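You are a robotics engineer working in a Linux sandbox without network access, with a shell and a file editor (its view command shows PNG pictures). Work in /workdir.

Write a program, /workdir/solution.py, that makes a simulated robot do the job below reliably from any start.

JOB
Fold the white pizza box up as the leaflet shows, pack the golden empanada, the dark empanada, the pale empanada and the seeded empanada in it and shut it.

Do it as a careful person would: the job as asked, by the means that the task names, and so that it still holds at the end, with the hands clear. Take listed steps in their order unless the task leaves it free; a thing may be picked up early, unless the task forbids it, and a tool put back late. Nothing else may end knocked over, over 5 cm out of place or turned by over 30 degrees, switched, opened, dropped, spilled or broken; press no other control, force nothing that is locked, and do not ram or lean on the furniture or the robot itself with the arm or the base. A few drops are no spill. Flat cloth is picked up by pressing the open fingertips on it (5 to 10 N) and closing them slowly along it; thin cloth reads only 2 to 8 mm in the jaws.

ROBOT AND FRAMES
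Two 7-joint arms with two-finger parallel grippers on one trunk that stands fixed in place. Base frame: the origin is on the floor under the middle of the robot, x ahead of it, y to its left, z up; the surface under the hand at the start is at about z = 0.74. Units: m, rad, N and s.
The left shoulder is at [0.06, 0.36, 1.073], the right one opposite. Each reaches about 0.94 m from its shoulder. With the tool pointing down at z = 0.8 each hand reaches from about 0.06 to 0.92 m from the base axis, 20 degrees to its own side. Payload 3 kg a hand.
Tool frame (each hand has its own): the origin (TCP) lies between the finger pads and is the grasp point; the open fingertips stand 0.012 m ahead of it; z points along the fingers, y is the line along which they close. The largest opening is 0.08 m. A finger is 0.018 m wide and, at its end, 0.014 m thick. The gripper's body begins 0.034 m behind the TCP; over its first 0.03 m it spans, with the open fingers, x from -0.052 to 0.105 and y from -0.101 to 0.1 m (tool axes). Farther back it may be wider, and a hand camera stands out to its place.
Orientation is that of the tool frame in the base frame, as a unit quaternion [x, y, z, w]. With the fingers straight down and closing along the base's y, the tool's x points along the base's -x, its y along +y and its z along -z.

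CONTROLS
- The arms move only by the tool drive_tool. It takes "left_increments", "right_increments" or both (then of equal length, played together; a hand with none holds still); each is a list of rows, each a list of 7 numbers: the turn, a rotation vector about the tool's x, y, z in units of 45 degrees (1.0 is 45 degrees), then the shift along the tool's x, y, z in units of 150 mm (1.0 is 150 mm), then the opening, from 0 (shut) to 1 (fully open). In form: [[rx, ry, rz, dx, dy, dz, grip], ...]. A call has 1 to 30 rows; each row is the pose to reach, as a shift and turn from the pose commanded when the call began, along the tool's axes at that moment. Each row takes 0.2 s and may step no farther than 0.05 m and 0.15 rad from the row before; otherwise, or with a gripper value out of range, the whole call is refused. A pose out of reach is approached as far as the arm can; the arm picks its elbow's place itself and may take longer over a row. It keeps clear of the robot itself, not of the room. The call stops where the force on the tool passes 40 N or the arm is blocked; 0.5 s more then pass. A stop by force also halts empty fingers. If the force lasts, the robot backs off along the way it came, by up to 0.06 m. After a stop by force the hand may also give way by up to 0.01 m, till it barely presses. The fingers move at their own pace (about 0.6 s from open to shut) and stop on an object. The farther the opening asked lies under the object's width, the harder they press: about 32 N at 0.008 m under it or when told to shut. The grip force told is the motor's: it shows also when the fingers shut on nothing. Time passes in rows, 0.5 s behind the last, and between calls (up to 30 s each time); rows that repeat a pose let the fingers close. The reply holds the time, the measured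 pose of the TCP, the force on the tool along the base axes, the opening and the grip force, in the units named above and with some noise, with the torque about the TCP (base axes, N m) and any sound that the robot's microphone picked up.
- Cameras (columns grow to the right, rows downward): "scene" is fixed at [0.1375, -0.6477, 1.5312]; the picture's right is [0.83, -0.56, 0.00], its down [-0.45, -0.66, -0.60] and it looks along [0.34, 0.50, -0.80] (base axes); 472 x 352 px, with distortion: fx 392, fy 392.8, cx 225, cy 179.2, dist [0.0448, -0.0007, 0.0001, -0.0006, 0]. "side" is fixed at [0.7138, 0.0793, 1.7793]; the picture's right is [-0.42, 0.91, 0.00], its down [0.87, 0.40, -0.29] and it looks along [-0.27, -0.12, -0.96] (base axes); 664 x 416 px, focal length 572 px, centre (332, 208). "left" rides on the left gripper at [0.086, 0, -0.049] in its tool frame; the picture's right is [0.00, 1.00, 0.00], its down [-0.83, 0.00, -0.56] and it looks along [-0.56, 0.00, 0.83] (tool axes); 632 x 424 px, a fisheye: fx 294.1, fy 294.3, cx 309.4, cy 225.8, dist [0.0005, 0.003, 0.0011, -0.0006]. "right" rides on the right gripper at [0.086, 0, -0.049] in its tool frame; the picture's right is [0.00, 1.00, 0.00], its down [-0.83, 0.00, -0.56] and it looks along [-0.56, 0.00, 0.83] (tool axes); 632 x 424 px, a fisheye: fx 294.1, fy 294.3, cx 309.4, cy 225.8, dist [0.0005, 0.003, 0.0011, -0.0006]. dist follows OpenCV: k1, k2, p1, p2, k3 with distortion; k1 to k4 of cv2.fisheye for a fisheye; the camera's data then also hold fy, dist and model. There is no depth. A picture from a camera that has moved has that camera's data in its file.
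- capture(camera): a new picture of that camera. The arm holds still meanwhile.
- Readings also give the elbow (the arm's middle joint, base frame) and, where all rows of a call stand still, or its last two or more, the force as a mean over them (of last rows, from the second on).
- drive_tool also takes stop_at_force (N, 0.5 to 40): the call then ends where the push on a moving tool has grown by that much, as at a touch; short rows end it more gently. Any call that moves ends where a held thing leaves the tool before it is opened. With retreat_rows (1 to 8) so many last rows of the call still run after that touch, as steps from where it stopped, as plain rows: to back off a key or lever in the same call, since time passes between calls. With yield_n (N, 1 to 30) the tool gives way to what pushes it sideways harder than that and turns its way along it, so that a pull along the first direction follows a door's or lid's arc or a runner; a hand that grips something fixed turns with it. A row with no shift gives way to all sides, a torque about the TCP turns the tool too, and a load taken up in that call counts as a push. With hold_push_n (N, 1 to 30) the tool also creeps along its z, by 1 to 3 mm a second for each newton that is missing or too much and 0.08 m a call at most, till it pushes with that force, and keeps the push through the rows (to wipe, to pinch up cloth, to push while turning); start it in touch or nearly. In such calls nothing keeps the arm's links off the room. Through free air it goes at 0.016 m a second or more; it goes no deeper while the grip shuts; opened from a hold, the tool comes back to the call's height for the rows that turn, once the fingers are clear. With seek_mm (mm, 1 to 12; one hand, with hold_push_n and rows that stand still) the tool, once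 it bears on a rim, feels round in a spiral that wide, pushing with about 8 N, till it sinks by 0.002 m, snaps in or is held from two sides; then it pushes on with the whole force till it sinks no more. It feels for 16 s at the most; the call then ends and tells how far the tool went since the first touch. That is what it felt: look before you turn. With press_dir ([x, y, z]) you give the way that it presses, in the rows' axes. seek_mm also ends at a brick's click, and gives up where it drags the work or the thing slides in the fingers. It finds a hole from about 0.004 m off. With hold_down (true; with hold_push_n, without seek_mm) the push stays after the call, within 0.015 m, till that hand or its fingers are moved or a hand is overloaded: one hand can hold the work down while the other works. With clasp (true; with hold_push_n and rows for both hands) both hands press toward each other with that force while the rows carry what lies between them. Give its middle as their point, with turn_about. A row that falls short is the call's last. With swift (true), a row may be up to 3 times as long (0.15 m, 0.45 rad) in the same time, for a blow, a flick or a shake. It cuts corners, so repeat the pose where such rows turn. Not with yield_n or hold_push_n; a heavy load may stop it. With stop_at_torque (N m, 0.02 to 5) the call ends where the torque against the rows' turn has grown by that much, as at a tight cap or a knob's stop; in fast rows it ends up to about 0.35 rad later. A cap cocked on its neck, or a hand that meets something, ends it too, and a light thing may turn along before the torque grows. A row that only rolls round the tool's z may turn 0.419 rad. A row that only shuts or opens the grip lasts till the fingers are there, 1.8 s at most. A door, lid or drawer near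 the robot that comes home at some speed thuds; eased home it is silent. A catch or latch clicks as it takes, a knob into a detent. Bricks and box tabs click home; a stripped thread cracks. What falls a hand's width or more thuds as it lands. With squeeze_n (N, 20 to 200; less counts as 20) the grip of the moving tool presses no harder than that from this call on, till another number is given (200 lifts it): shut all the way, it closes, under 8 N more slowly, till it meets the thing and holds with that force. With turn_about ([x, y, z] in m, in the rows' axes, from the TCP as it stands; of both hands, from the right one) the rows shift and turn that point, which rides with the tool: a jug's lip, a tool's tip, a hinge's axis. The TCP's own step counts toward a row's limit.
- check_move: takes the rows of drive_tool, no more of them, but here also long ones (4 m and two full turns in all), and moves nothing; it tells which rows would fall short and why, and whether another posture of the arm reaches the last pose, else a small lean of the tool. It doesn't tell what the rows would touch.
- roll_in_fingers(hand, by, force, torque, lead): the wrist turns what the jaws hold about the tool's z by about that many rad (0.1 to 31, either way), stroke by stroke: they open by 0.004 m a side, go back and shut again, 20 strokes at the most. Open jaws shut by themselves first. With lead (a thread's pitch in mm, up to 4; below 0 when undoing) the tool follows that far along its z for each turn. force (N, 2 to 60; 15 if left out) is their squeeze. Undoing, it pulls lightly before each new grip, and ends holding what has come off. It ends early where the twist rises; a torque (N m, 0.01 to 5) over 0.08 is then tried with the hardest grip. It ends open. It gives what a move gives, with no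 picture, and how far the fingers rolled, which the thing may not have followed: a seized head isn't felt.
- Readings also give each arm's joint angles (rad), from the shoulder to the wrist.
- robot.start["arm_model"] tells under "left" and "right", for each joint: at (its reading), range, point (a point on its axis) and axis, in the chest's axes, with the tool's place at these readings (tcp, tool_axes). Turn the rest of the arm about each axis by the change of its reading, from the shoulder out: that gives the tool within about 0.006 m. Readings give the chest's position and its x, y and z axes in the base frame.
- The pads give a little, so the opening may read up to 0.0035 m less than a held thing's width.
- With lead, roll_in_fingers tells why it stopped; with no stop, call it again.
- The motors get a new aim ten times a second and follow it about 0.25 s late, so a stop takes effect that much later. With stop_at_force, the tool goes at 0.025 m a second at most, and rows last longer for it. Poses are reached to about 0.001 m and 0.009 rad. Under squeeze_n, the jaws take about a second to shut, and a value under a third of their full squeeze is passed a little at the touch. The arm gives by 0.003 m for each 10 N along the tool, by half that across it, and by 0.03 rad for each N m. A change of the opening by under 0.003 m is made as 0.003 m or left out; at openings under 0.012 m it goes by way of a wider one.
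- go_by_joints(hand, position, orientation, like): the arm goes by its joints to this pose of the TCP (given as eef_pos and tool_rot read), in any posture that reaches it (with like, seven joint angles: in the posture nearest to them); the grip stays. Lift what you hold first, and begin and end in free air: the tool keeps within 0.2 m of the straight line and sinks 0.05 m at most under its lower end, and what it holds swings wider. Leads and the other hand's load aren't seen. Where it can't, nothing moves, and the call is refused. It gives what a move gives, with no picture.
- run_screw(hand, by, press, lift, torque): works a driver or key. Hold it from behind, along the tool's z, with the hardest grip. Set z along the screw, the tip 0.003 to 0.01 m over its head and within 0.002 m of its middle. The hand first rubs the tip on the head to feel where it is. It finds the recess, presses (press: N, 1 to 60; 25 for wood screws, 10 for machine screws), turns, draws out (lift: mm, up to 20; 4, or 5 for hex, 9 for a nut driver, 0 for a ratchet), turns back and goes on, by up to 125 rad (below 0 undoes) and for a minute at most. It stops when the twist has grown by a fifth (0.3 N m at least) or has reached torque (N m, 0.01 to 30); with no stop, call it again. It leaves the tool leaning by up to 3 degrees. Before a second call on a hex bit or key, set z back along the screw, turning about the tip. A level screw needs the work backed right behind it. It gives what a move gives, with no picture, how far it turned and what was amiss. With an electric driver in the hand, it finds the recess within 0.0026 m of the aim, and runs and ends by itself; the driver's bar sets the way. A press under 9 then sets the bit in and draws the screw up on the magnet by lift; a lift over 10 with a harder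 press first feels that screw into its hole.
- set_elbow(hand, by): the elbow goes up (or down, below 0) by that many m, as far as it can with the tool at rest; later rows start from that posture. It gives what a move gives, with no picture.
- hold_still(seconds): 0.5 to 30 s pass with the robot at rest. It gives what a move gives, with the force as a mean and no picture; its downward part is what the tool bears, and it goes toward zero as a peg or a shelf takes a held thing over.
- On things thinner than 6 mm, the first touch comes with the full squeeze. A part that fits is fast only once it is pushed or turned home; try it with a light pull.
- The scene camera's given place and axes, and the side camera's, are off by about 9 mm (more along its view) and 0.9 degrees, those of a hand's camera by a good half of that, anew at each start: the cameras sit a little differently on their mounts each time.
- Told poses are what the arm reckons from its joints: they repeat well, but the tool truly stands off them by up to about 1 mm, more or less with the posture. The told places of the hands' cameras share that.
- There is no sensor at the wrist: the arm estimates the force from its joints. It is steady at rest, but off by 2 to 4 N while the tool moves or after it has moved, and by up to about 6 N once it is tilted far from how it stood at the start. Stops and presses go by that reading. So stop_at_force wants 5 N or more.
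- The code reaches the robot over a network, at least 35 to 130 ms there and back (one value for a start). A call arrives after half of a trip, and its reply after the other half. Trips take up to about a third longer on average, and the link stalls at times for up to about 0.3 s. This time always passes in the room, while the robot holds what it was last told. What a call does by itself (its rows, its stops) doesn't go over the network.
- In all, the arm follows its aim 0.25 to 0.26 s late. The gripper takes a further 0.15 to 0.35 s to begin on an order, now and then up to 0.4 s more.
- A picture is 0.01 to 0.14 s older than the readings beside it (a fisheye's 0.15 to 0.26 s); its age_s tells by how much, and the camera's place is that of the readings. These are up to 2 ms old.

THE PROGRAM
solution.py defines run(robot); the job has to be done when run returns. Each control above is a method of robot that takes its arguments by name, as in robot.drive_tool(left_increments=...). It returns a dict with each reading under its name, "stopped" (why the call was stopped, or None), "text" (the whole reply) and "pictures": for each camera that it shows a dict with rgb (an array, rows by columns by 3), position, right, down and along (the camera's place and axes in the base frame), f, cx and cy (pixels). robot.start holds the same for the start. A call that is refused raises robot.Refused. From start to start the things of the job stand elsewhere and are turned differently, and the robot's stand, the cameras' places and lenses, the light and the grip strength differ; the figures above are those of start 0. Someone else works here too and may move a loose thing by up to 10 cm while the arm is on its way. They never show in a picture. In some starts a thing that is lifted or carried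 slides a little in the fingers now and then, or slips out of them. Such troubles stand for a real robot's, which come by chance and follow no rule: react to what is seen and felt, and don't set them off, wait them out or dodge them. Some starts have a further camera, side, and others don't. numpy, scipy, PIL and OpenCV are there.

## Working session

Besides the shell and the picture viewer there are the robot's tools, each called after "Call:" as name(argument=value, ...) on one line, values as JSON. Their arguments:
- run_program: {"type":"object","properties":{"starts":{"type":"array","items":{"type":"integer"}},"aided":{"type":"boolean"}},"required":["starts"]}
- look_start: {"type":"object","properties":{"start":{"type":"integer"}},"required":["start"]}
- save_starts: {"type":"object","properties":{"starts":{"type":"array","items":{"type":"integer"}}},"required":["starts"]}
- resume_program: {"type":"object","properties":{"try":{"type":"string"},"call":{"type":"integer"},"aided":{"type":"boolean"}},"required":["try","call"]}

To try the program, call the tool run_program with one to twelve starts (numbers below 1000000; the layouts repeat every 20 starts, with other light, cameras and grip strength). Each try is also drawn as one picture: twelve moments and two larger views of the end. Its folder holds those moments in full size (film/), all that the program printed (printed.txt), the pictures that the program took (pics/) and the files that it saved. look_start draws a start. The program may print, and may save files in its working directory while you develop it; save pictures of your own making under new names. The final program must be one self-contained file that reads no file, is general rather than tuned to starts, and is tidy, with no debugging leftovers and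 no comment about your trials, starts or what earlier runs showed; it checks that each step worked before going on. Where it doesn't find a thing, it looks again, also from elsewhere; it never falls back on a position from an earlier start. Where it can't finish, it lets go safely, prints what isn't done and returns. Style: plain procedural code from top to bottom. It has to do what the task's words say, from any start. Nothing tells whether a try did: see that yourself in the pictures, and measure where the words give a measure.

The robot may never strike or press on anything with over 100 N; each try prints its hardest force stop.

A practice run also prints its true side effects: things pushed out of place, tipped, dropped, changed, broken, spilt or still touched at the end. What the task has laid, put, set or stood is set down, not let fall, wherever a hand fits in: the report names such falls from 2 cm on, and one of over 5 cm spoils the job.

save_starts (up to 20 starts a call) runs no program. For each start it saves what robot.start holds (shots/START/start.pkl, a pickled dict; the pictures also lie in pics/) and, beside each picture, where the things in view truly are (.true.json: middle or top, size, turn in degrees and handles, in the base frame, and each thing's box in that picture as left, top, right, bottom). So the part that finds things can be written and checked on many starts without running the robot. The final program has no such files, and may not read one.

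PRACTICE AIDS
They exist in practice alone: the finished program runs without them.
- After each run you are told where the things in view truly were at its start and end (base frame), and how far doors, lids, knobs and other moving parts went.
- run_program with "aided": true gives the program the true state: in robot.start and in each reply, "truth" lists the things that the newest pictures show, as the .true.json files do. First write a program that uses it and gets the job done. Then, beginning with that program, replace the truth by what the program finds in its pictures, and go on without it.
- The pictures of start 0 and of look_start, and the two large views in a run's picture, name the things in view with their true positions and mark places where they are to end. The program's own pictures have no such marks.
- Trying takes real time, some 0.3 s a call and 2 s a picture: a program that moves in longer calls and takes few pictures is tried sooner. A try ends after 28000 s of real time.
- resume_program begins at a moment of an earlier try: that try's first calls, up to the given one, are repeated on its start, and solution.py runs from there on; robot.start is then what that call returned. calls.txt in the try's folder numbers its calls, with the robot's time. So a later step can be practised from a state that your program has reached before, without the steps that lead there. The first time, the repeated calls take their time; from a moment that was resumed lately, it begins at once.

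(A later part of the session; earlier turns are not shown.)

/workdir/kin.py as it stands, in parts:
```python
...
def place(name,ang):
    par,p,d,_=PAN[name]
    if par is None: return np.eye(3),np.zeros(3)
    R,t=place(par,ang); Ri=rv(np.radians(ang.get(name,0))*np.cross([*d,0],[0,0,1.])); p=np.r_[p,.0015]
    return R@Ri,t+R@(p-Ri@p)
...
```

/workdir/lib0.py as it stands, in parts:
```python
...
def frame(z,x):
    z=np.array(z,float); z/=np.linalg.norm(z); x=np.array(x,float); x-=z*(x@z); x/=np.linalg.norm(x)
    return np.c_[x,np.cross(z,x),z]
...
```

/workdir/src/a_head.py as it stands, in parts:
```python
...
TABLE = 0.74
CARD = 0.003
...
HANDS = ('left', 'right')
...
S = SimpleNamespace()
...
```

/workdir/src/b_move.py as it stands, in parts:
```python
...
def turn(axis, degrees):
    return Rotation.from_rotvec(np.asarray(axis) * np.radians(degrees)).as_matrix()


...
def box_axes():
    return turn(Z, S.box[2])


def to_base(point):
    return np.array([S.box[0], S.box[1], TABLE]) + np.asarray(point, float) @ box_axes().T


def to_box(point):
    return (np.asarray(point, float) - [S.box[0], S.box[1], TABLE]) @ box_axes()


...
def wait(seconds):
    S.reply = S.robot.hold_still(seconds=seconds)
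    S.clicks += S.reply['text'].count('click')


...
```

View /workdir/v/s5.png

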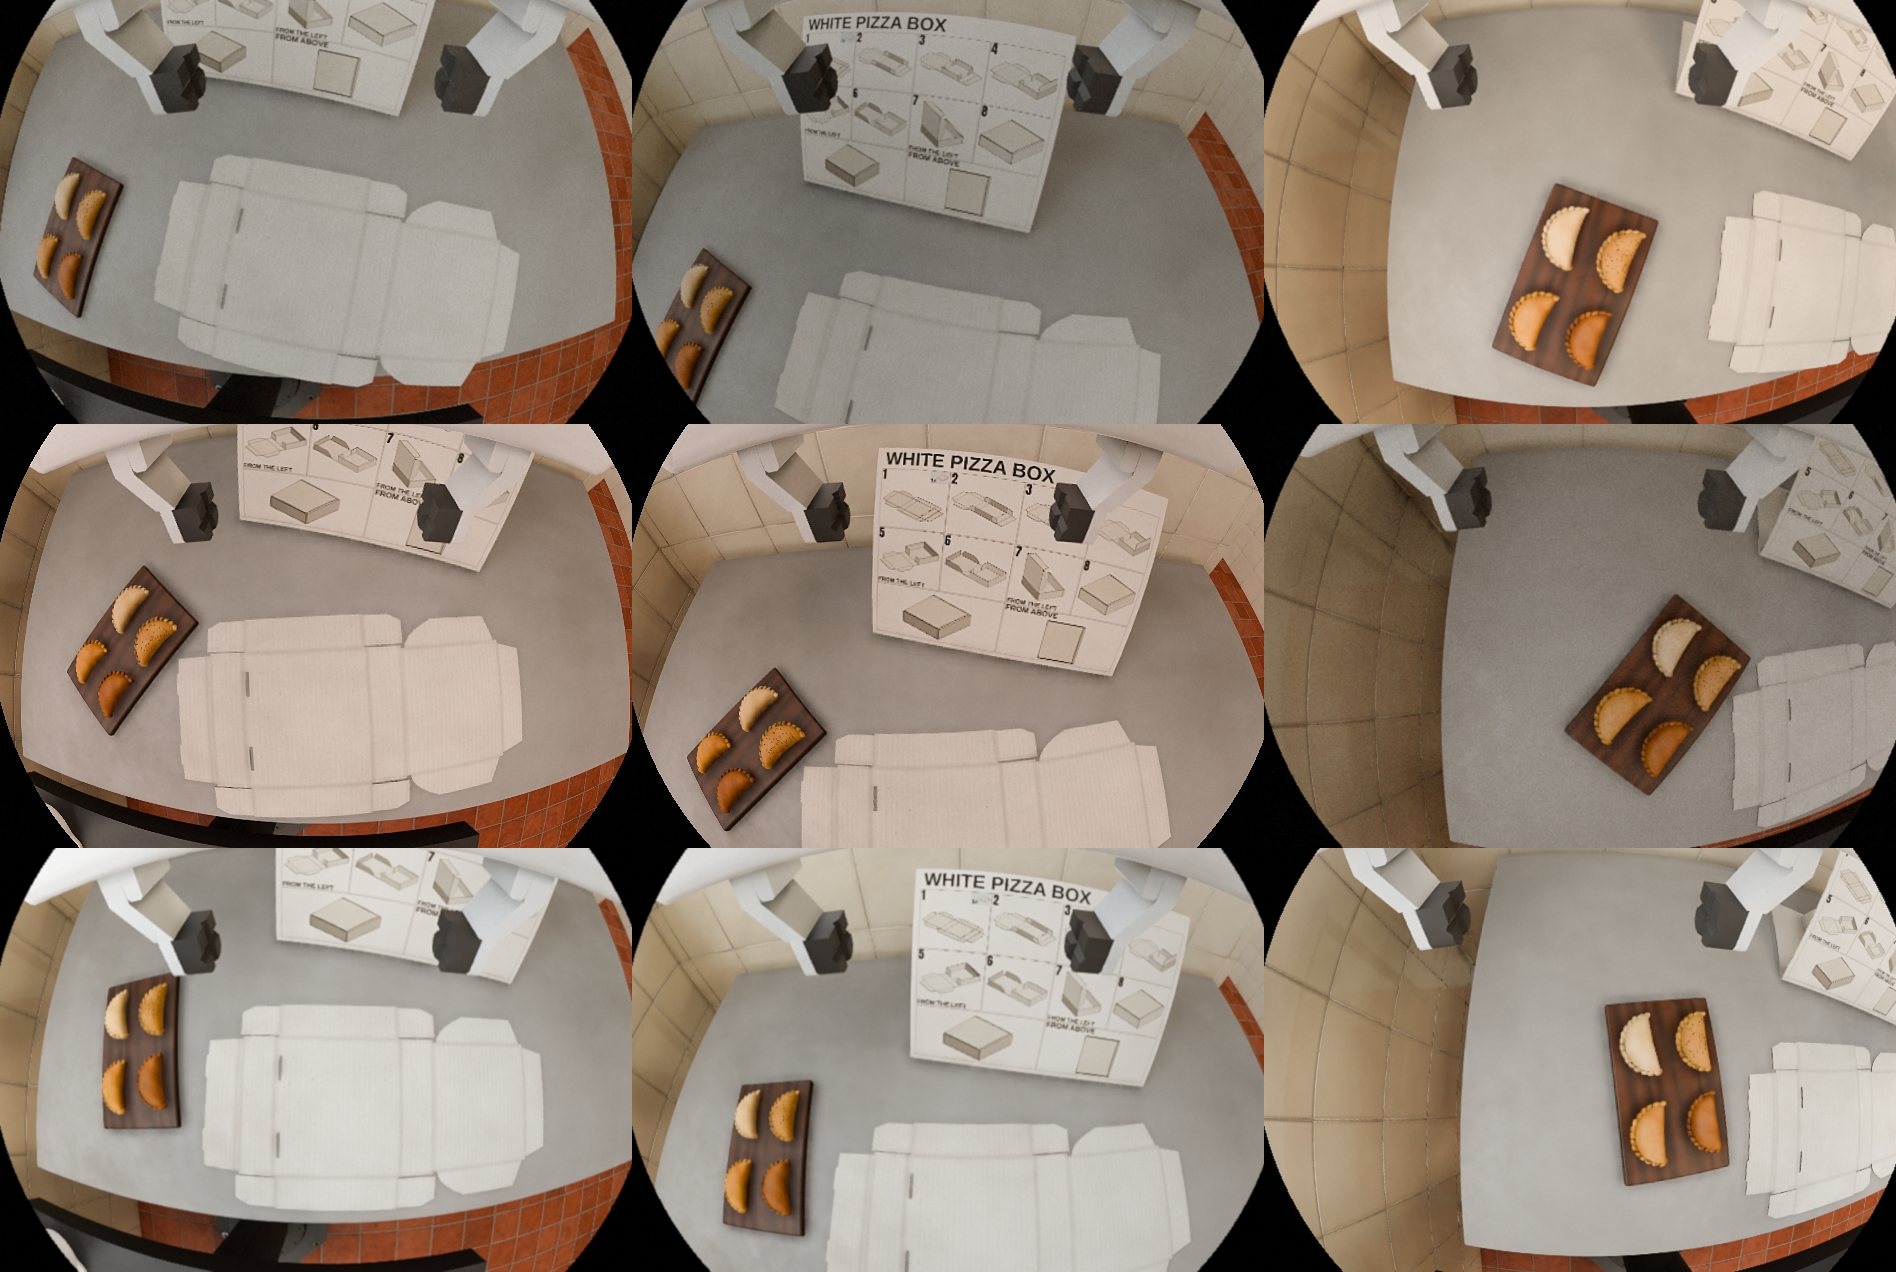

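View /workdir/v/a.png

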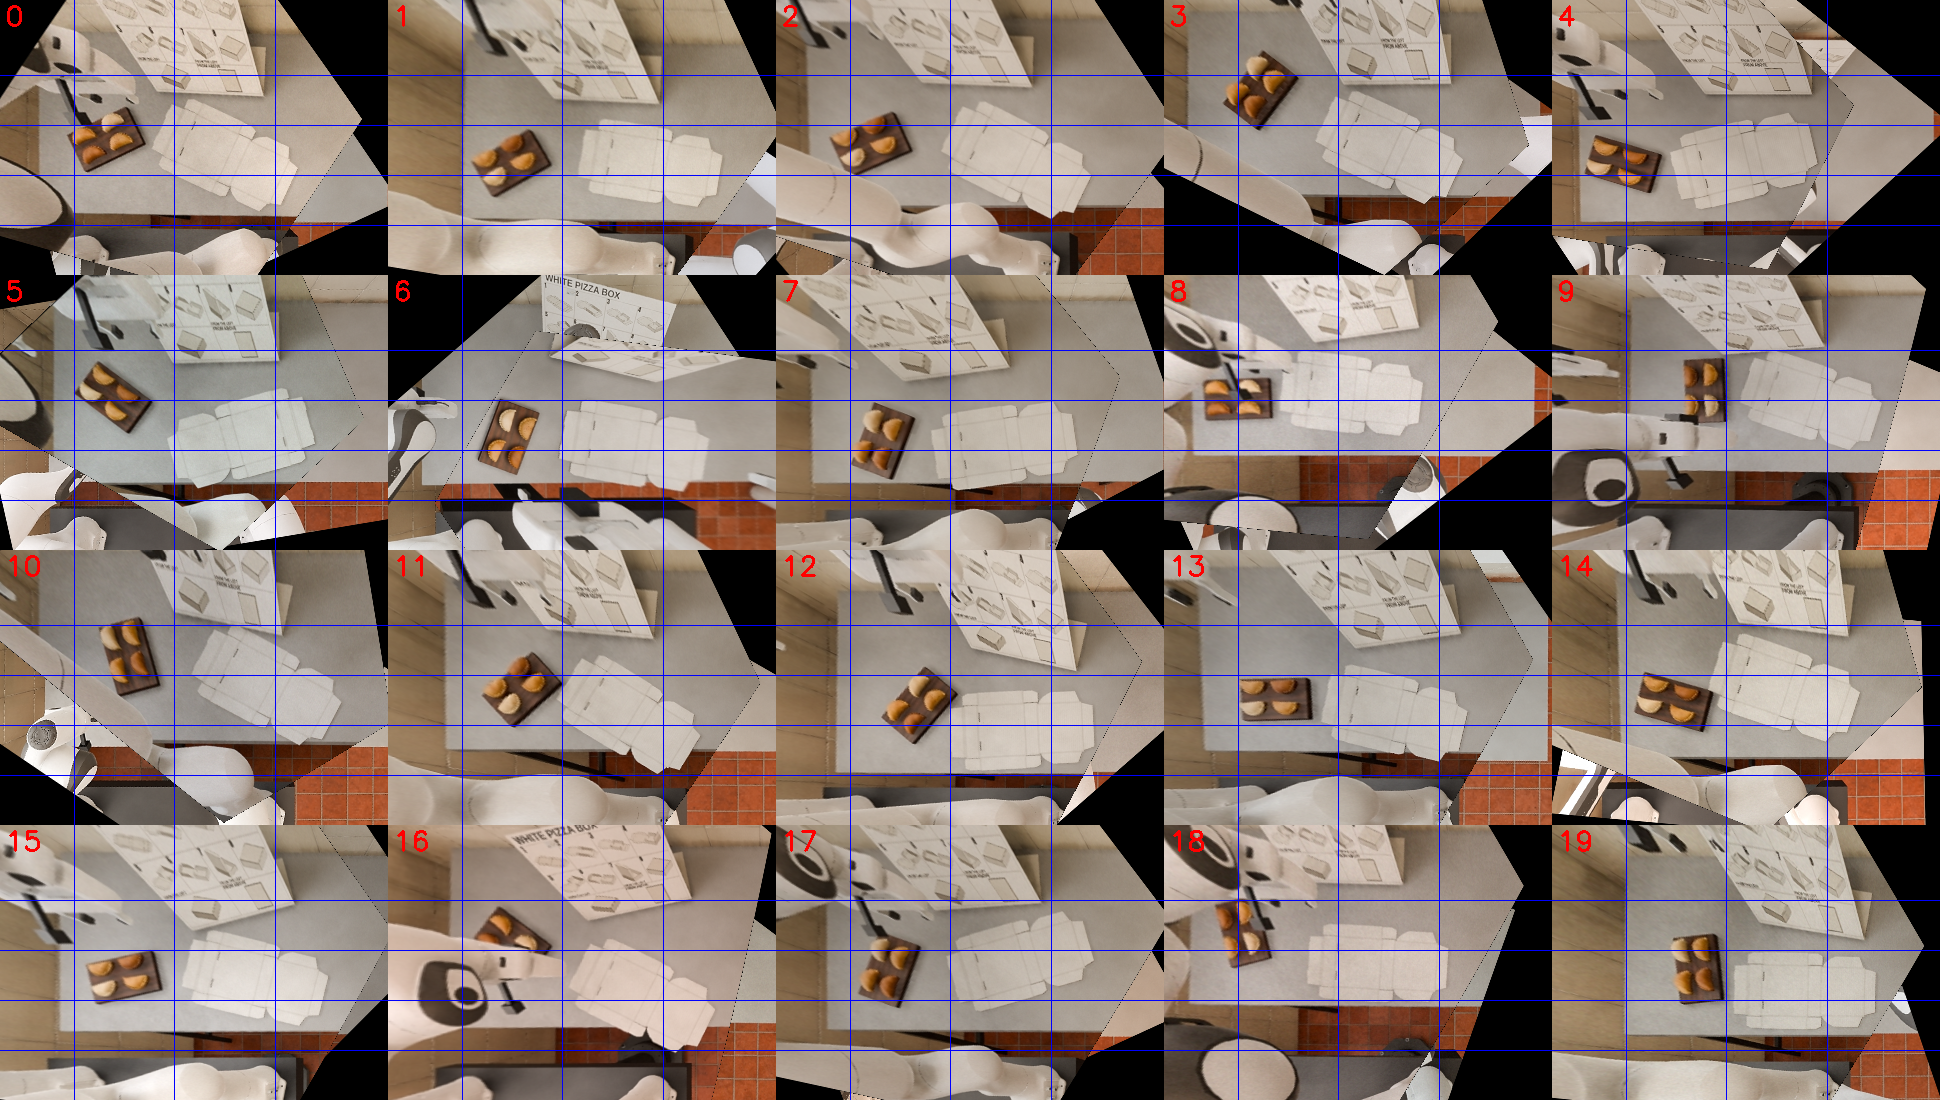

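```bash
cd /workdir && python3 - <<'E'
import pickle
D=pickle.load(open('runs/047_start6/data.pkl','rb'))
seen={}
for d in D:
    for t in d['truth']: seen.setdefault(t['name'],t)
for t in seen.values(): print(t)
import json,glob
for s in range(20):
    st=pickle.load(open(f'shots/{s}/start.pkl','rb'))
    p=st['pictures']; print(s,list(p),[ (p[h]['rgb'].shape[:2],p[h]['f'],p[h]['cx'],p[h]['cy']) for h in ('left','right')], st['left_eef_pos'],st['right_eef_pos'])
E
```

```text
{'name': 'white pizza box', 'centre': [0.429, -0.177, 0.741], 'size': [0.203, 0.183, 0.003], 'yaw': 170.0, 'tilt': 0, 'foot_top_z': [0.74, 0.743]}
{'name': 'golden empanada', 'centre': [0.42, 0.296, 0.767], 'size': [0.088, 0.05, 0.026], 'yaw': -25.0, 'tilt': 0, 'foot_top_z': [0.754, 0.78]}
{'name': 'white pizza box inside', 'top': [0.428, -0.178, 0.743], 'size': [0.176, 0.146], 'yaw': 170.0}
{'name': 'dark empanada', 'centre': [0.393, 0.221, 0.767], 'size': [0.088, 0.05, 0.026], 'yaw': -18.0, 'tilt': 0, 'foot_top_z': [0.754, 0.78]}
{'name': 'pale empanada', 'centre': [0.533, 0.252, 0.767], 'size': [0.088, 0.05, 0.026], 'yaw': -16.0, 'tilt': 0, 'foot_top_z': [0.754, 0.78]}
{'name': 'seeded empanada', 'centre': [0.503, 0.178, 0.767], 'size': [0.088, 0.05, 0.026], 'yaw': -23.0, 'tilt': 0, 'foot_top_z': [0.754, 0.78]}
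{'name': 'serving board', 'centre': [0.461, 0.234, 0.747], 'size': [0.16, 0.26, 0.014], 'yaw': -111.0, 'tilt': 0, 'foot_top_z': [0.74, 0.754]}
{'name': 'white pizza box left side', 'centre': [0.554, -0.2, 0.741], 'moves': 'turns', 'axis': [-0.18, -0.98, 0.0], 'pivot': [0.529, -0.195, 0.741], 'now': 0.0, 'shut_open': [90.0, 0.0]}
{'name': 'white pizza box left back ear', 'centre': [0.532, -0.315, 0.741], 'handles': [[0.518, -0.334, 0.741]], 'moves': 'turns', 'axis': [-0.98, 0.18, 0.0], 'pivot': [0.538, -0.287, 0.741], 'now': 0.0, 'shut_open': [90.0, 0.0]}
{'name': 'white pizza box back wall', 'centre': [0.407, -0.292, 0.741], 'moves': 'turns', 'axis': [-0.98, 0.18, 0.0], 'pivot': [0.412, -0.267, 0.741], 'now': -0.0, 'shut_open': [90.0, 0.0]}
{'name': 'white pizza box left front ear', 'centre': [0.575, -0.084, 0.741], 'handles': [[0.569, -0.06, 0.741]], 'moves': 'turns', 'axis': [0.98, -0.18, 0.0], 'pivot': [0.57, -0.113, 0.741], 'now': -0.0, 'shut_open': [90.0, 0.0]}
{'name': 'white pizza box front wall', 'centre': [0.45, -0.061, 0.741], 'moves': 'turns', 'axis': [0.98, -0.18, 0.0], 'pivot': [0.445, -0.087, 0.741], 'now': -0.0, 'shut_open': [90.0, 0.0]}
{'name': 'white pizza box wall top', 'centre': [0.455, -0.033, 0.741], 'moves': 'turns', 'axis': [0.98, -0.18, 0.0], 'pivot': [0.455, -0.036, 0.741], 'now': -0.0, 'shut_open': [90.0, 0.0]}
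{'name': 'white pizza box left lid wing', 'centre': [0.501, -0.427, 0.741], 'handles': [[0.514, -0.441, 0.741]], 'moves': 'turns', 'axis': [-0.18, -0.98, 0.0], 'pivot': [0.482, -0.42, 0.741], 'now': 0.0, 'shut_open': [90.0, 0.0]}
{'name': 'white pizza box right side', 'centre': [0.304, -0.153, 0.741], 'moves': 'turns', 'axis': [0.18, 0.98, 0.0], 'pivot': [0.329, -0.158, 0.741], 'now': 0.0, 'shut_open': [90.0, 0.0]}
{'name': 'white pizza box lid', 'centre': [0.387, -0.402, 0.741], 'moves': 'turns', 'axis': [-0.98, 0.18, 0.0], 'pivot': [0.403, -0.317, 0.741], 'now': 0.0, 'shut_open': [90.0, 0.0]}
{'name': 'leaflet', 'centre': [0.812, -0.162, 0.873], 'size': [0.42, 0.193, 0.265], 'yaw': -104.0, 'tilt': 0, 'foot_top_z': [0.74, 1.005]}
{'name': 'white pizza box inner wall', 'centre': [0.461, -0.005, 0.741], 'handles': [[0.464, 0.012, 0.741]], 'moves': 'turns', 'axis': [0.98, -0.18, 0.0], 'pivot': [0.456, -0.03, 0.741], 'now': -0.0, 'shut_open': [90.0, 0.0]}
{'name': 'white pizza box right back ear', 'centre': [0.283, -0.268, 0.741], 'handles': [[0.283, -0.291, 0.741]], 'moves': 'turns', 'axis': [-0.98, 0.18, 0.0], 'pivot': [0.287, -0.24, 0.741], 'now': 0.0, 'shut_open': [90.0, 0.0]}
{'name': 'white pizza box right front ear', 'centre': [0.325, -0.038, 0.741], 'handles': [[0.334, -0.016, 0.741]], 'moves': 'turns', 'axis': [0.98, -0.18, 0.0], 'pivot': [0.319, -0.067, 0.741], 'now': -0.0, 'shut_open': [90.0, 0.0]}
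{'name': 'white pizza box lid flap', 'centre': [0.367, -0.508, 0.741], 'handles': [[0.365, -0.521, 0.741]], 'moves': 'turns', 'axis': [-0.98, 0.18, 0.0], 'pivot': [0.371, -0.487, 0.741], 'now': 0.0, 'shut_open': [90.0, 0.0]}
{'name': 'white pizza box right lid wing', 'centre': [0.271, -0.384, 0.741], 'handles': [[0.254, -0.393, 0.741]], 'moves': 'turns', 'axis': [0.18, 0.98, 0.0], 'pivot': [0.292, -0.384, 0.741], 'now': 0.0, 'shut_open': [90.0, 0.0]}
0 ['scene', 'right', 'left', 'side'] [((424, 632), 294.1, 309.4, 225.8), ((424, 632), 294.1, 309.4, 225.8)] [0.454, 0.2793, 1.0518] [0.4794, -0.0758, 1.0296]
1 ['scene', 'right', 'left', 'side'] [((424, 632), 294.1, 309.4, 225.8), ((424, 632), 294.1, 309.4, 225.8)] [0.5922, 0.2936, 1.0461] [0.5875, -0.2576, 0.9946]
2 ['scene', 'right', 'left', 'side'] [((424, 632), 294.1, 309.4, 225.8), ((424, 632), 294.1, 309.4, 225.8)] [0.496, 0.3591, 1.0599] [0.5917, -0.1221, 1.0428]
3 ['scene', 'right', 'left', 'side'] [((424, 632), 294.1, 309.4, 225.8), ((424, 632), 294.1, 309.4, 225.8)] [0.4787, 0.3722, 0.9925] [0.6518, -0.2093, 1.0131]
4 ['scene', 'right', 'left', 'side'] [((424, 632), 294.1, 309.4, 225.8), ((424, 632), 294.1, 309.4, 225.8)] [0.4046, 0.5269, 0.9973] [0.5342, 0.0199, 0.9912]
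5 ['scene', 'right', 'left', 'side'] [((424, 632), 294.1, 309.4, 225.8), ((424, 632), 294.1, 309.4, 225.8)] [0.5342, 0.2217, 1.0014] [0.5145, -0.1783, 1.0604]
6 ['scene', 'right', 'left', 'side'] [((424, 632), 294.1, 309.4, 225.8), ((424, 632), 294.1, 309.4, 225.8)] [0.4676, 0.3367, 1.051] [0.5168, -0.103, 1.0787]
7 ['scene', 'right', 'left', 'side'] [((424, 632), 294.1, 309.4, 225.8), ((424, 632), 294.1, 309.4, 225.8)] [0.4379, 0.3617, 1.0705] [0.4798, -0.0705, 1.0436]
8 ['scene', 'right', 'left', 'side'] [((424, 632), 294.1, 309.4, 225.8), ((424, 632), 294.1, 309.4, 225.8)] [0.4172, 0.4845, 0.9787] [0.5999, 0.0177, 0.9888]
9 ['scene', 'right', 'left', 'side'] [((424, 632), 294.1, 309.4, 225.8), ((424, 632), 294.1, 309.4, 225.8)] [0.6463, 0.1992, 0.9804] [0.4568, -0.2547, 1.0703]
10 ['scene', 'right', 'left', 'side'] [((424, 632), 294.1, 309.4, 225.8), ((424, 632), 294.1, 309.4, 225.8)] [0.5185, 0.1764, 1.008] [0.6207, -0.2802, 1.004]
11 ['scene', 'right', 'left', 'side'] [((424, 632), 294.1, 309.4, 225.8), ((424, 632), 294.1, 309.4, 225.8)] [0.5466, 0.2013, 1.0621] [0.5739, -0.2381, 0.9891]
12 ['scene', 'right', 'left', 'side'] [((424, 632), 294.1, 309.4, 225.8), ((424, 632), 294.1, 309.4, 225.8)] [0.5087, 0.2282, 1.0058] [0.575, -0.2877, 1.0623]
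13 ['scene', 'right', 'left', 'side'] [((424, 632), 294.1, 309.4, 225.8), ((424, 632), 294.1, 309.4, 225.8)] [0.4761, 0.3162, 1.0546] [0.5059, -0.1273, 1.0443]
14 ['scene', 'right', 'left', 'side'] [((424, 632), 294.1, 309.4, 225.8), ((424, 632), 294.1, 309.4, 225.8)] [0.5723, 0.279, 1.0241] [0.5498, -0.1969, 1.011]
15 ['scene', 'right', 'left', 'side'] [((424, 632), 294.1, 309.4, 225.8), ((424, 632), 294.1, 309.4, 225.8)] [0.6044, 0.1902, 1.0021] [0.4929, -0.1672, 1.024]
16 ['scene', 'right', 'left', 'side'] [((424, 632), 294.1, 309.4, 225.8), ((424, 632), 294.1, 309.4, 225.8)] [0.59, 0.2352, 1.0276] [0.5017, -0.215, 1.0425]
17 ['scene', 'right', 'left', 'side'] [((424, 632), 294.1, 309.4, 225.8), ((424, 632), 294.1, 309.4, 225.8)] [0.5238, 0.2272, 1.0756] [0.5097, -0.1959, 1.0207]
18 ['scene', 'right', 'left', 'side'] [((424, 632), 294.1, 309.4, 225.8), ((424, 632), 294.1, 309.4, 225.8)] [0.5416, 0.4036, 0.9971] [0.5899, -0.1043, 1.0434]
19 ['scene', 'right', 'left', 'side'] [((424, 632), 294.1, 309.4, 225.8), ((424, 632), 294.1, 309.4, 225.8)] [0.6451, 0.2236, 1.0021] [0.5949, -0.3318, 1.0363]
```

```bash
cd /workdir && cat > src/c_model.py <<'E'


# ---------------------------------------------------------------- the box's shape

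def both_halves(half):
    return half + [(-x, y) for x, y in half[::-1]]


def cut_out():
    """Each panel of the flat blank: what it hangs on, its crease (a point, the way across it), its outline."""
    panels = {
        'floor': (None, (0, 0), (0, 0), both_halves([(0.1015, -0.0916), (0.1015, 0.0916)])),
        'front': ('floor', (0, -0.0916), (0, -1), both_halves([(0.1015, -0.1426), (0.1015, -0.0916)])),
        'top': ('front', (0, -0.1426), (0, -1), both_halves([(0.1, -0.1494), (0.1, -0.1426)])),
        'inner': ('top', (0, -0.1494), (0, -1), both_halves([(0.096, -0.197), (0.099, -0.1494)])),
        'back': ('floor', (0, 0.0916), (0, 1), both_halves([(0.1015, 0.0916), (0.1015, 0.1425)])),
        'lid': ('back', (0, 0.1425), (0, 1), both_halves([(0.097, 0.1425), (0.097, 0.3155)])),
        'flap': ('lid', (0, 0.3155), (0, 1), both_halves([(0.092, 0.3155), (0.08, 0.359)]))}
    wall = [(0.1015, -0.088), (0.1525, -0.088), (0.1525, 0.088), (0.1015, 0.088)]
    ear = [(0.1037, 0.088), (0.151, 0.088), (0.15, 0.128), (0.14, 0.147), (0.1037, 0.147)]
    wing = [(0.097, 0.149), (0.114, 0.156), (0.125, 0.169), (0.14, 0.196), (0.14, 0.29), (0.097, 0.309)]
    for side, s in SIDES.items():
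        panels[side + ' wall'] = 'floor', (s * 0.1015, 0), (s, 0), [(s * x, y) for x, y in wall]
        panels[side + ' wing'] = 'lid', (s * 0.097, 0), (s, 0), [(s * x, y) for x, y in wing]
        for end, e in ENDS.items():
            panels[f'{side} {end} ear'] = side + ' wall', (0, e * 0.088), (0, e), [(s * x, e * y) for x, y in ear]
    return {name: SimpleNamespace(parent=parent, crease=np.array([*crease, CARD / 2]), out=np.array([*out, 0.0]),
                                  outline=np.array([(*corner, CARD / 2) for corner in outline]))
            for name, (parent, crease, out, outline) in panels.items()}


SIDES = {'near': 1, 'far': -1}
ENDS = {'front': -1, 'back': 1}
PANELS = cut_out()


def folded(angles):
    """The turn and the shift that take each panel from the flat blank to where these crease angles put it."""
    places = {None: (np.eye(3), np.zeros(3))}
    for name, panel in PANELS.items():
        rotation, shift = places[panel.parent]
        bend = turn(np.cross(panel.out, Z), angles.get(name, 0))
        places[name] = rotation @ bend, shift + rotation @ (panel.crease - bend @ panel.crease)
    return places


def sides_of(outline):
    """Start, end and outward direction of each side of a convex outline."""
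    for start, end in zip(outline, np.roll(outline, -1, axis=0)):
        out = np.cross(end - start, Z) / np.linalg.norm(end - start)
        yield start, end, out * np.sign(out @ (start - outline.mean(0)))


def cut_edges():
    """The cut edges of the flat blank in short pieces: panel, middle, half the piece, outward direction."""
    pieces = []
    for name, panel in PANELS.items():
        creases = [other for other in PANELS.values() if other.parent == name or other is panel and panel.parent]
        for start, end, out in sides_of(panel.outline):
            if not any(np.abs((np.array([start, end]) - other.crease) @ other.out).max() < 1e-4 for other in creases):
                count = max(1, round(np.linalg.norm(end - start) / 0.018))
                pieces += [(name, start + (end - start) * (k + 0.5) / count, (end - start) * 0.4 / count, out)
                           for k in range(count)]
    return [np.array(column) for column in zip(*pieces)]


EDGES = cut_edges()
E
cat > src/d_see.py <<'E'


# ---------------------------------------------------------------- pictures

def take_in(hand, picture):
    gray = np.log(cv2.GaussianBlur(picture['rgb'].astype(np.float32).mean(2), (0, 0), 0.7) + 12)
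    return SimpleNamespace(hand=hand, rgb=picture['rgb'], gray=gray, position=np.array(picture['position']),
                           axes=np.array([picture[key] for key in ('right', 'down', 'along')]).T,
                           focus=np.array([picture['f'], picture['fy']]), dist=picture['dist'],
                           centre=np.array([picture['cx'], picture['cy']]))


def snap(hand):
    wait(0.5)
    return take_in(hand, S.robot.capture(camera=hand)['pictures'][hand])


def camera(view):
    """The camera's place and axes, with the measured error of its mount."""
    mount = S.mount[view.hand]
    return view.position + view.axes @ mount[:3], view.axes @ Rotation.from_rotvec(mount[3:]).as_matrix()


def project(view, points):
    position, axes = camera(view)
    rays = (points - position) @ axes
    radius = np.hypot(rays[..., 0], rays[..., 1]) + 1e-12
    angle = np.arctan2(radius, rays[..., 2])
    bent = angle * np.polyval([*view.dist[::-1], 1], angle ** 2)
    return view.centre + view.focus * rays[..., :2] * (bent / radius)[..., None]


def in_picture(view, pixels):
    """Inside the lens's circle and clear of the hand's own fingers."""
    u, v = np.moveaxis((pixels - view.centre) / view.focus, -1, 0)
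    fingers = v > np.where(np.abs(u) < 0.33, 0.55, 0.25)
    return (np.hypot(u, v) < 1.02) & ~fingers & (pixels.min(-1) > 4)


def sample(image, pixels):
    pixels = pixels.astype(np.float32)
    flat = cv2.remap(image, pixels.reshape(len(pixels), -1, 2), None, cv2.INTER_LINEAR, borderMode=cv2.BORDER_REPLICATE)
    return flat.reshape(pixels.shape[:-1] + image.shape[2:])


def from_above(view, image, corner, size, cell, height):
    """The picture laid out on a level plane: rows run along the base's x, columns along its y."""
    rows, columns = np.mgrid[:size[0], :size[1]]
    pixels = project(view, np.dstack([corner[0] + rows * cell, corner[1] + columns * cell, rows * 0 + TABLE + height]))
    return sample(image, pixels), in_picture(view, pixels)


def hidden(points, eye, places):
    """Which points of the box's frame a panel hides from the eye."""
    covered = np.zeros(len(points), bool)
    for name, panel in PANELS.items():
        rotation, shift = places[name]
        near, far = (points - shift) @ rotation - Z * CARD / 2, (eye - shift) @ rotation - Z * CARD / 2
        share = near[:, 2] / (near[:, 2] - far[2] + 1e-12)
        crossing = near + (far - near) * share[:, None]
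        inside = np.all([(crossing - start) @ out < 0.001 for start, _, out in sides_of(panel.outline)], axis=0)
        covered |= inside & (share < 1) & (share * np.linalg.norm(far - near, axis=1) > 0.004)
    return covered


def edges_seen(view, angles, panels=None):
    """The pieces of cut edge that the camera sees, in the box's frame."""
    places = folded(angles)
    names, middles, halves, outs = EDGES
    rotations = np.array([places[name][0] for name in names])
    middles = np.einsum('nij,nj->ni', rotations, middles) + [places[name][1] for name in names]
    halves, outs = np.einsum('nij,nj->ni', rotations, halves), np.einsum('nij,nj->ni', rotations, outs)
    eye = to_box(camera(view)[0])
    faces = rotations[:, :, 2] * np.sign(((eye - middles) * rotations[:, :, 2]).sum(1))[:, None]
    points = middles + faces * CARD / 2
    keep = ~hidden(points, eye, places) & in_picture(view, project(view, to_base(points)))
    keep &= np.isin(names, panels or names)
    return SimpleNamespace(names=names[keep], points=points[keep], halves=halves[keep], outs=outs[keep])


def steps_across(view, points, halves, outs, span):
    """How the brightness falls across each piece of edge, at each offset in pixels from its place."""
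    pixels = project(view, points)
    along = project(view, points + halves) - pixels
    across = along[:, ::-1] * [1, -1] / (np.linalg.norm(along, axis=1)[:, None] + 1e-9)
    across *= np.sign(((project(view, points + outs * 0.001) - pixels) * across).sum(1))[:, None]
    offsets = np.arange(-span - 1, span + 1.1, 0.5)
    grid = (pixels[:, None, None] + along[:, None, None] * np.linspace(-1, 1, 9)[:, None, None]
            + across[:, None, None] * offsets[:, None])
    profile = sample(view.gray, grid).mean(1)
    return pixels, across, offsets[2:-2], profile[:, :-4] - profile[:, 4:]


def find_steps(view, points, halves, outs, span):
    """Where each piece of edge shows in the picture, its direction across, and how much that can be trusted."""
    pixels, across, offsets, falls = steps_across(view, points, halves, outs, span)
    peaks = (falls[:, 1:-1] >= falls[:, :-2]) & (falls[:, 1:-1] > falls[:, 2:])
    merit = np.where(peaks, np.minimum(falls[:, 1:-1], 0.15), 0) / (1 + (offsets[1:-1] / span) ** 2)
    best = merit.argmax(1) + 1
    before, peak, after = (falls[np.arange(len(best)), best + k] for k in (-1, 0, 1))
    offset = offsets[best] + 0.25 * np.clip((before - after) / (before - 2 * peak + after - 1e-9), -2, 2)
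    return pixels + across * offset[:, None], across, np.clip((peak - 0.015) / 0.04, 0, 1) * (merit.max(1) > 0)


def fit_box(views, spans=(8, 5, 3), mounts=()):
    """Fit the box's place, and the mounts of the cameras named, to the edges. Returns the share that fit."""
    def apply(values):
        S.box = values[:3].copy()
        S.mount.update({hand: values[3 + 6 * k:9 + 6 * k].copy() for k, hand in enumerate(mounts)})

    def misses(values):
        apply(values)
        return np.concatenate([((project(view, to_base(seen.points)) - pixels) * across).sum(1) * trust
                               for view, seen, (pixels, across, trust) in found]
                              + [S.mount[hand] / np.repeat([0.01, 0.02], 3) for hand in mounts])

    for span in spans:
        found = [(view, seen, find_steps(view, to_base(seen.points), seen.halves @ box_axes().T,
                                         seen.outs @ box_axes().T, span))
                 for view in views for seen in [edges_seen(view, S.angles)] if len(seen.points)]
        if not found:
            return 0
        values = np.concatenate([S.box] + [S.mount[hand] for hand in mounts])
        fit = least_squares(misses, values, loss='cauchy', f_scale=span / 6, x_scale='jac')
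        apply(fit.x)
    trust = np.concatenate([steps[2] for _, _, steps in found])
    S.fit = fit.fun[:len(trust)], trust, found
    return np.mean((trust > 0.3) & (np.abs(fit.fun[:len(trust)]) < 1.2 * trust))
E
cat > vt.py <<'E'
import pickle,sys,time
exec(''.join(open(f'/workdir/src/{n}.py').read() for n in ('a_head','b_move','c_model','d_see')))
np.set_printoptions(precision=4,suppress=True,linewidth=200)
def truebox(truth):
    T={t['name'].replace('white pizza box','').strip() or 'box':t for t in truth}
    b=T['box']; a=np.radians(b['yaw']); c=np.array(b['centre'][:2])
    M={'front wall':(0,-.0916),'right side':(.1015,0),'left side':(-.1015,0),'back wall':(0,.0916)}
    A=np.array([(0,0)]+[M[k] for k in M if k in T],float); Q=np.array([c]+[T[k]['pivot'][:2] for k in M if k in T]); A0=A-A.mean(0);Q0=Q-Q.mean(0)
    if len(A)>=4: a=np.arctan2((A0[:,0]*Q0[:,1]-A0[:,1]*Q0[:,0]).sum(),(A0*Q0).sum())
    c=Q.mean(0)-turn(Z,np.degrees(a))[:2,:2]@A.mean(0)
    return np.r_[c,np.degrees(a)%360]
def reset(): S.mount={h:np.zeros(6) for h in HANDS}; S.angles={}
E
cat > /tmp/t.py <<'E'
exec(open('/workdir/vt.py').read())
acc=[]
for s in (5,6,12,19):
    D=pickle.load(open(f'runs/047_start{s}/data.pkl','rb')); reset()
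    V=[take_in(d['hand'],d['pic']) for d in D]
    tb=truebox(sum([d['truth'] for d in D],[])); S.box=tb.copy()
    t=time.time(); q=fit_box([V[i] for i in (0,1,2,3,4,6,7,8,9)],(12,8,5,3,3),HANDS)
    e,w,_=S.fit
    print(s,q,time.time()-t,S.box-tb,S.mount,np.median(np.abs(e[w>.9])))
    for v in V:
        Y_,X_=np.mgrid[-.22:.38:.0005,-.17:.17:.0005]
        px=project(v,to_base(np.dstack([X_,Y_,X_*0+.003]))); g=sample(v.gray,px); ok=in_picture(v,px)
        d=np.linalg.norm(to_base(np.dstack([X_,Y_,X_*0]))-camera(v)[0],axis=2)
        g=g-np.median(g[ok&(abs(X_)<.09)&(abs(Y_-.06)<.2)]); acc.append((np.clip(g,-.4,.2),ok/d**6))
m=sum(g*w for g,w in acc)/sum(w for g,w in acc); np.save('/tmp/avg.npy',m)
m=(m+m[:,::-1])/2
im=cv2.cvtColor(np.clip((m+.35)*560,0,255).astype(np.uint8),cv2.COLOR_GRAY2BGR)
im=cv2.resize(im,None,fx=1.5,fy=1.5,interpolation=cv2.INTER_CUBIC)
for p in PANELS.values():
    o=p.outline; pts=np.c_[(o[:,0]+.17)*3000,(o[:,1]+.22)*3000]
    for a,b in zip(pts,np.roll(pts,-1,0)):
        for s in np.linspace(0,1,int(np.linalg.norm(a-b)/6)+1):
            q=(a+(b-a)*s).round().astype(int)
            if q[0]>510: im[q[1],q[0]]=(0,0,255)
cv2.imwrite('v/b.png',np.ascontiguousarray(im.transpose(1,0,2)))
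E
python3 /tmp/t.py
```

```text
5 0.9014778325123153 0.5954010486602783 [ 0.0001  0.0003 -0.1979] {'left': array([ 0.005 , -0.0006,  0.0004, -0.0036, -0.0042,  0.0101]), 'right': array([-0.0043, -0.002 ,  0.0032, -0.0007,  0.0011,  0.0102])} 0.36083860192538003
6 0.8895558223289316 0.5022940635681152 [0.0004 0.001  0.2247] {'left': array([-0.001 ,  0.0002,  0.0021,  0.0005, -0.0018,  0.0005]), 'right': array([-0.0016,  0.0029,  0.0112,  0.0003,  0.0012, -0.0084])} 0.4029400202629154
12 0.9151898734177215 0.48772192001342773 [0.0001 0.0005 0.0824] {'left': array([ 0.0033, -0.0015, -0.0005,  0.0027,  0.0028,  0.0016]), 'right': array([-0.0014,  0.0014, -0.0058,  0.0002, -0.0057, -0.004 ])} 0.27866718705929544
19 0.9040404040404041 0.6133759021759033 [ 0.0008  0.0013 -0.0576] {'left': array([ 0.    ,  0.0026,  0.0092,  0.0143, -0.0048, -0.012 ]), 'right': array([-0.0002,  0.0076,  0.0012,  0.0027,  0.0178, -0.0005])} 0.27306195083550705
```

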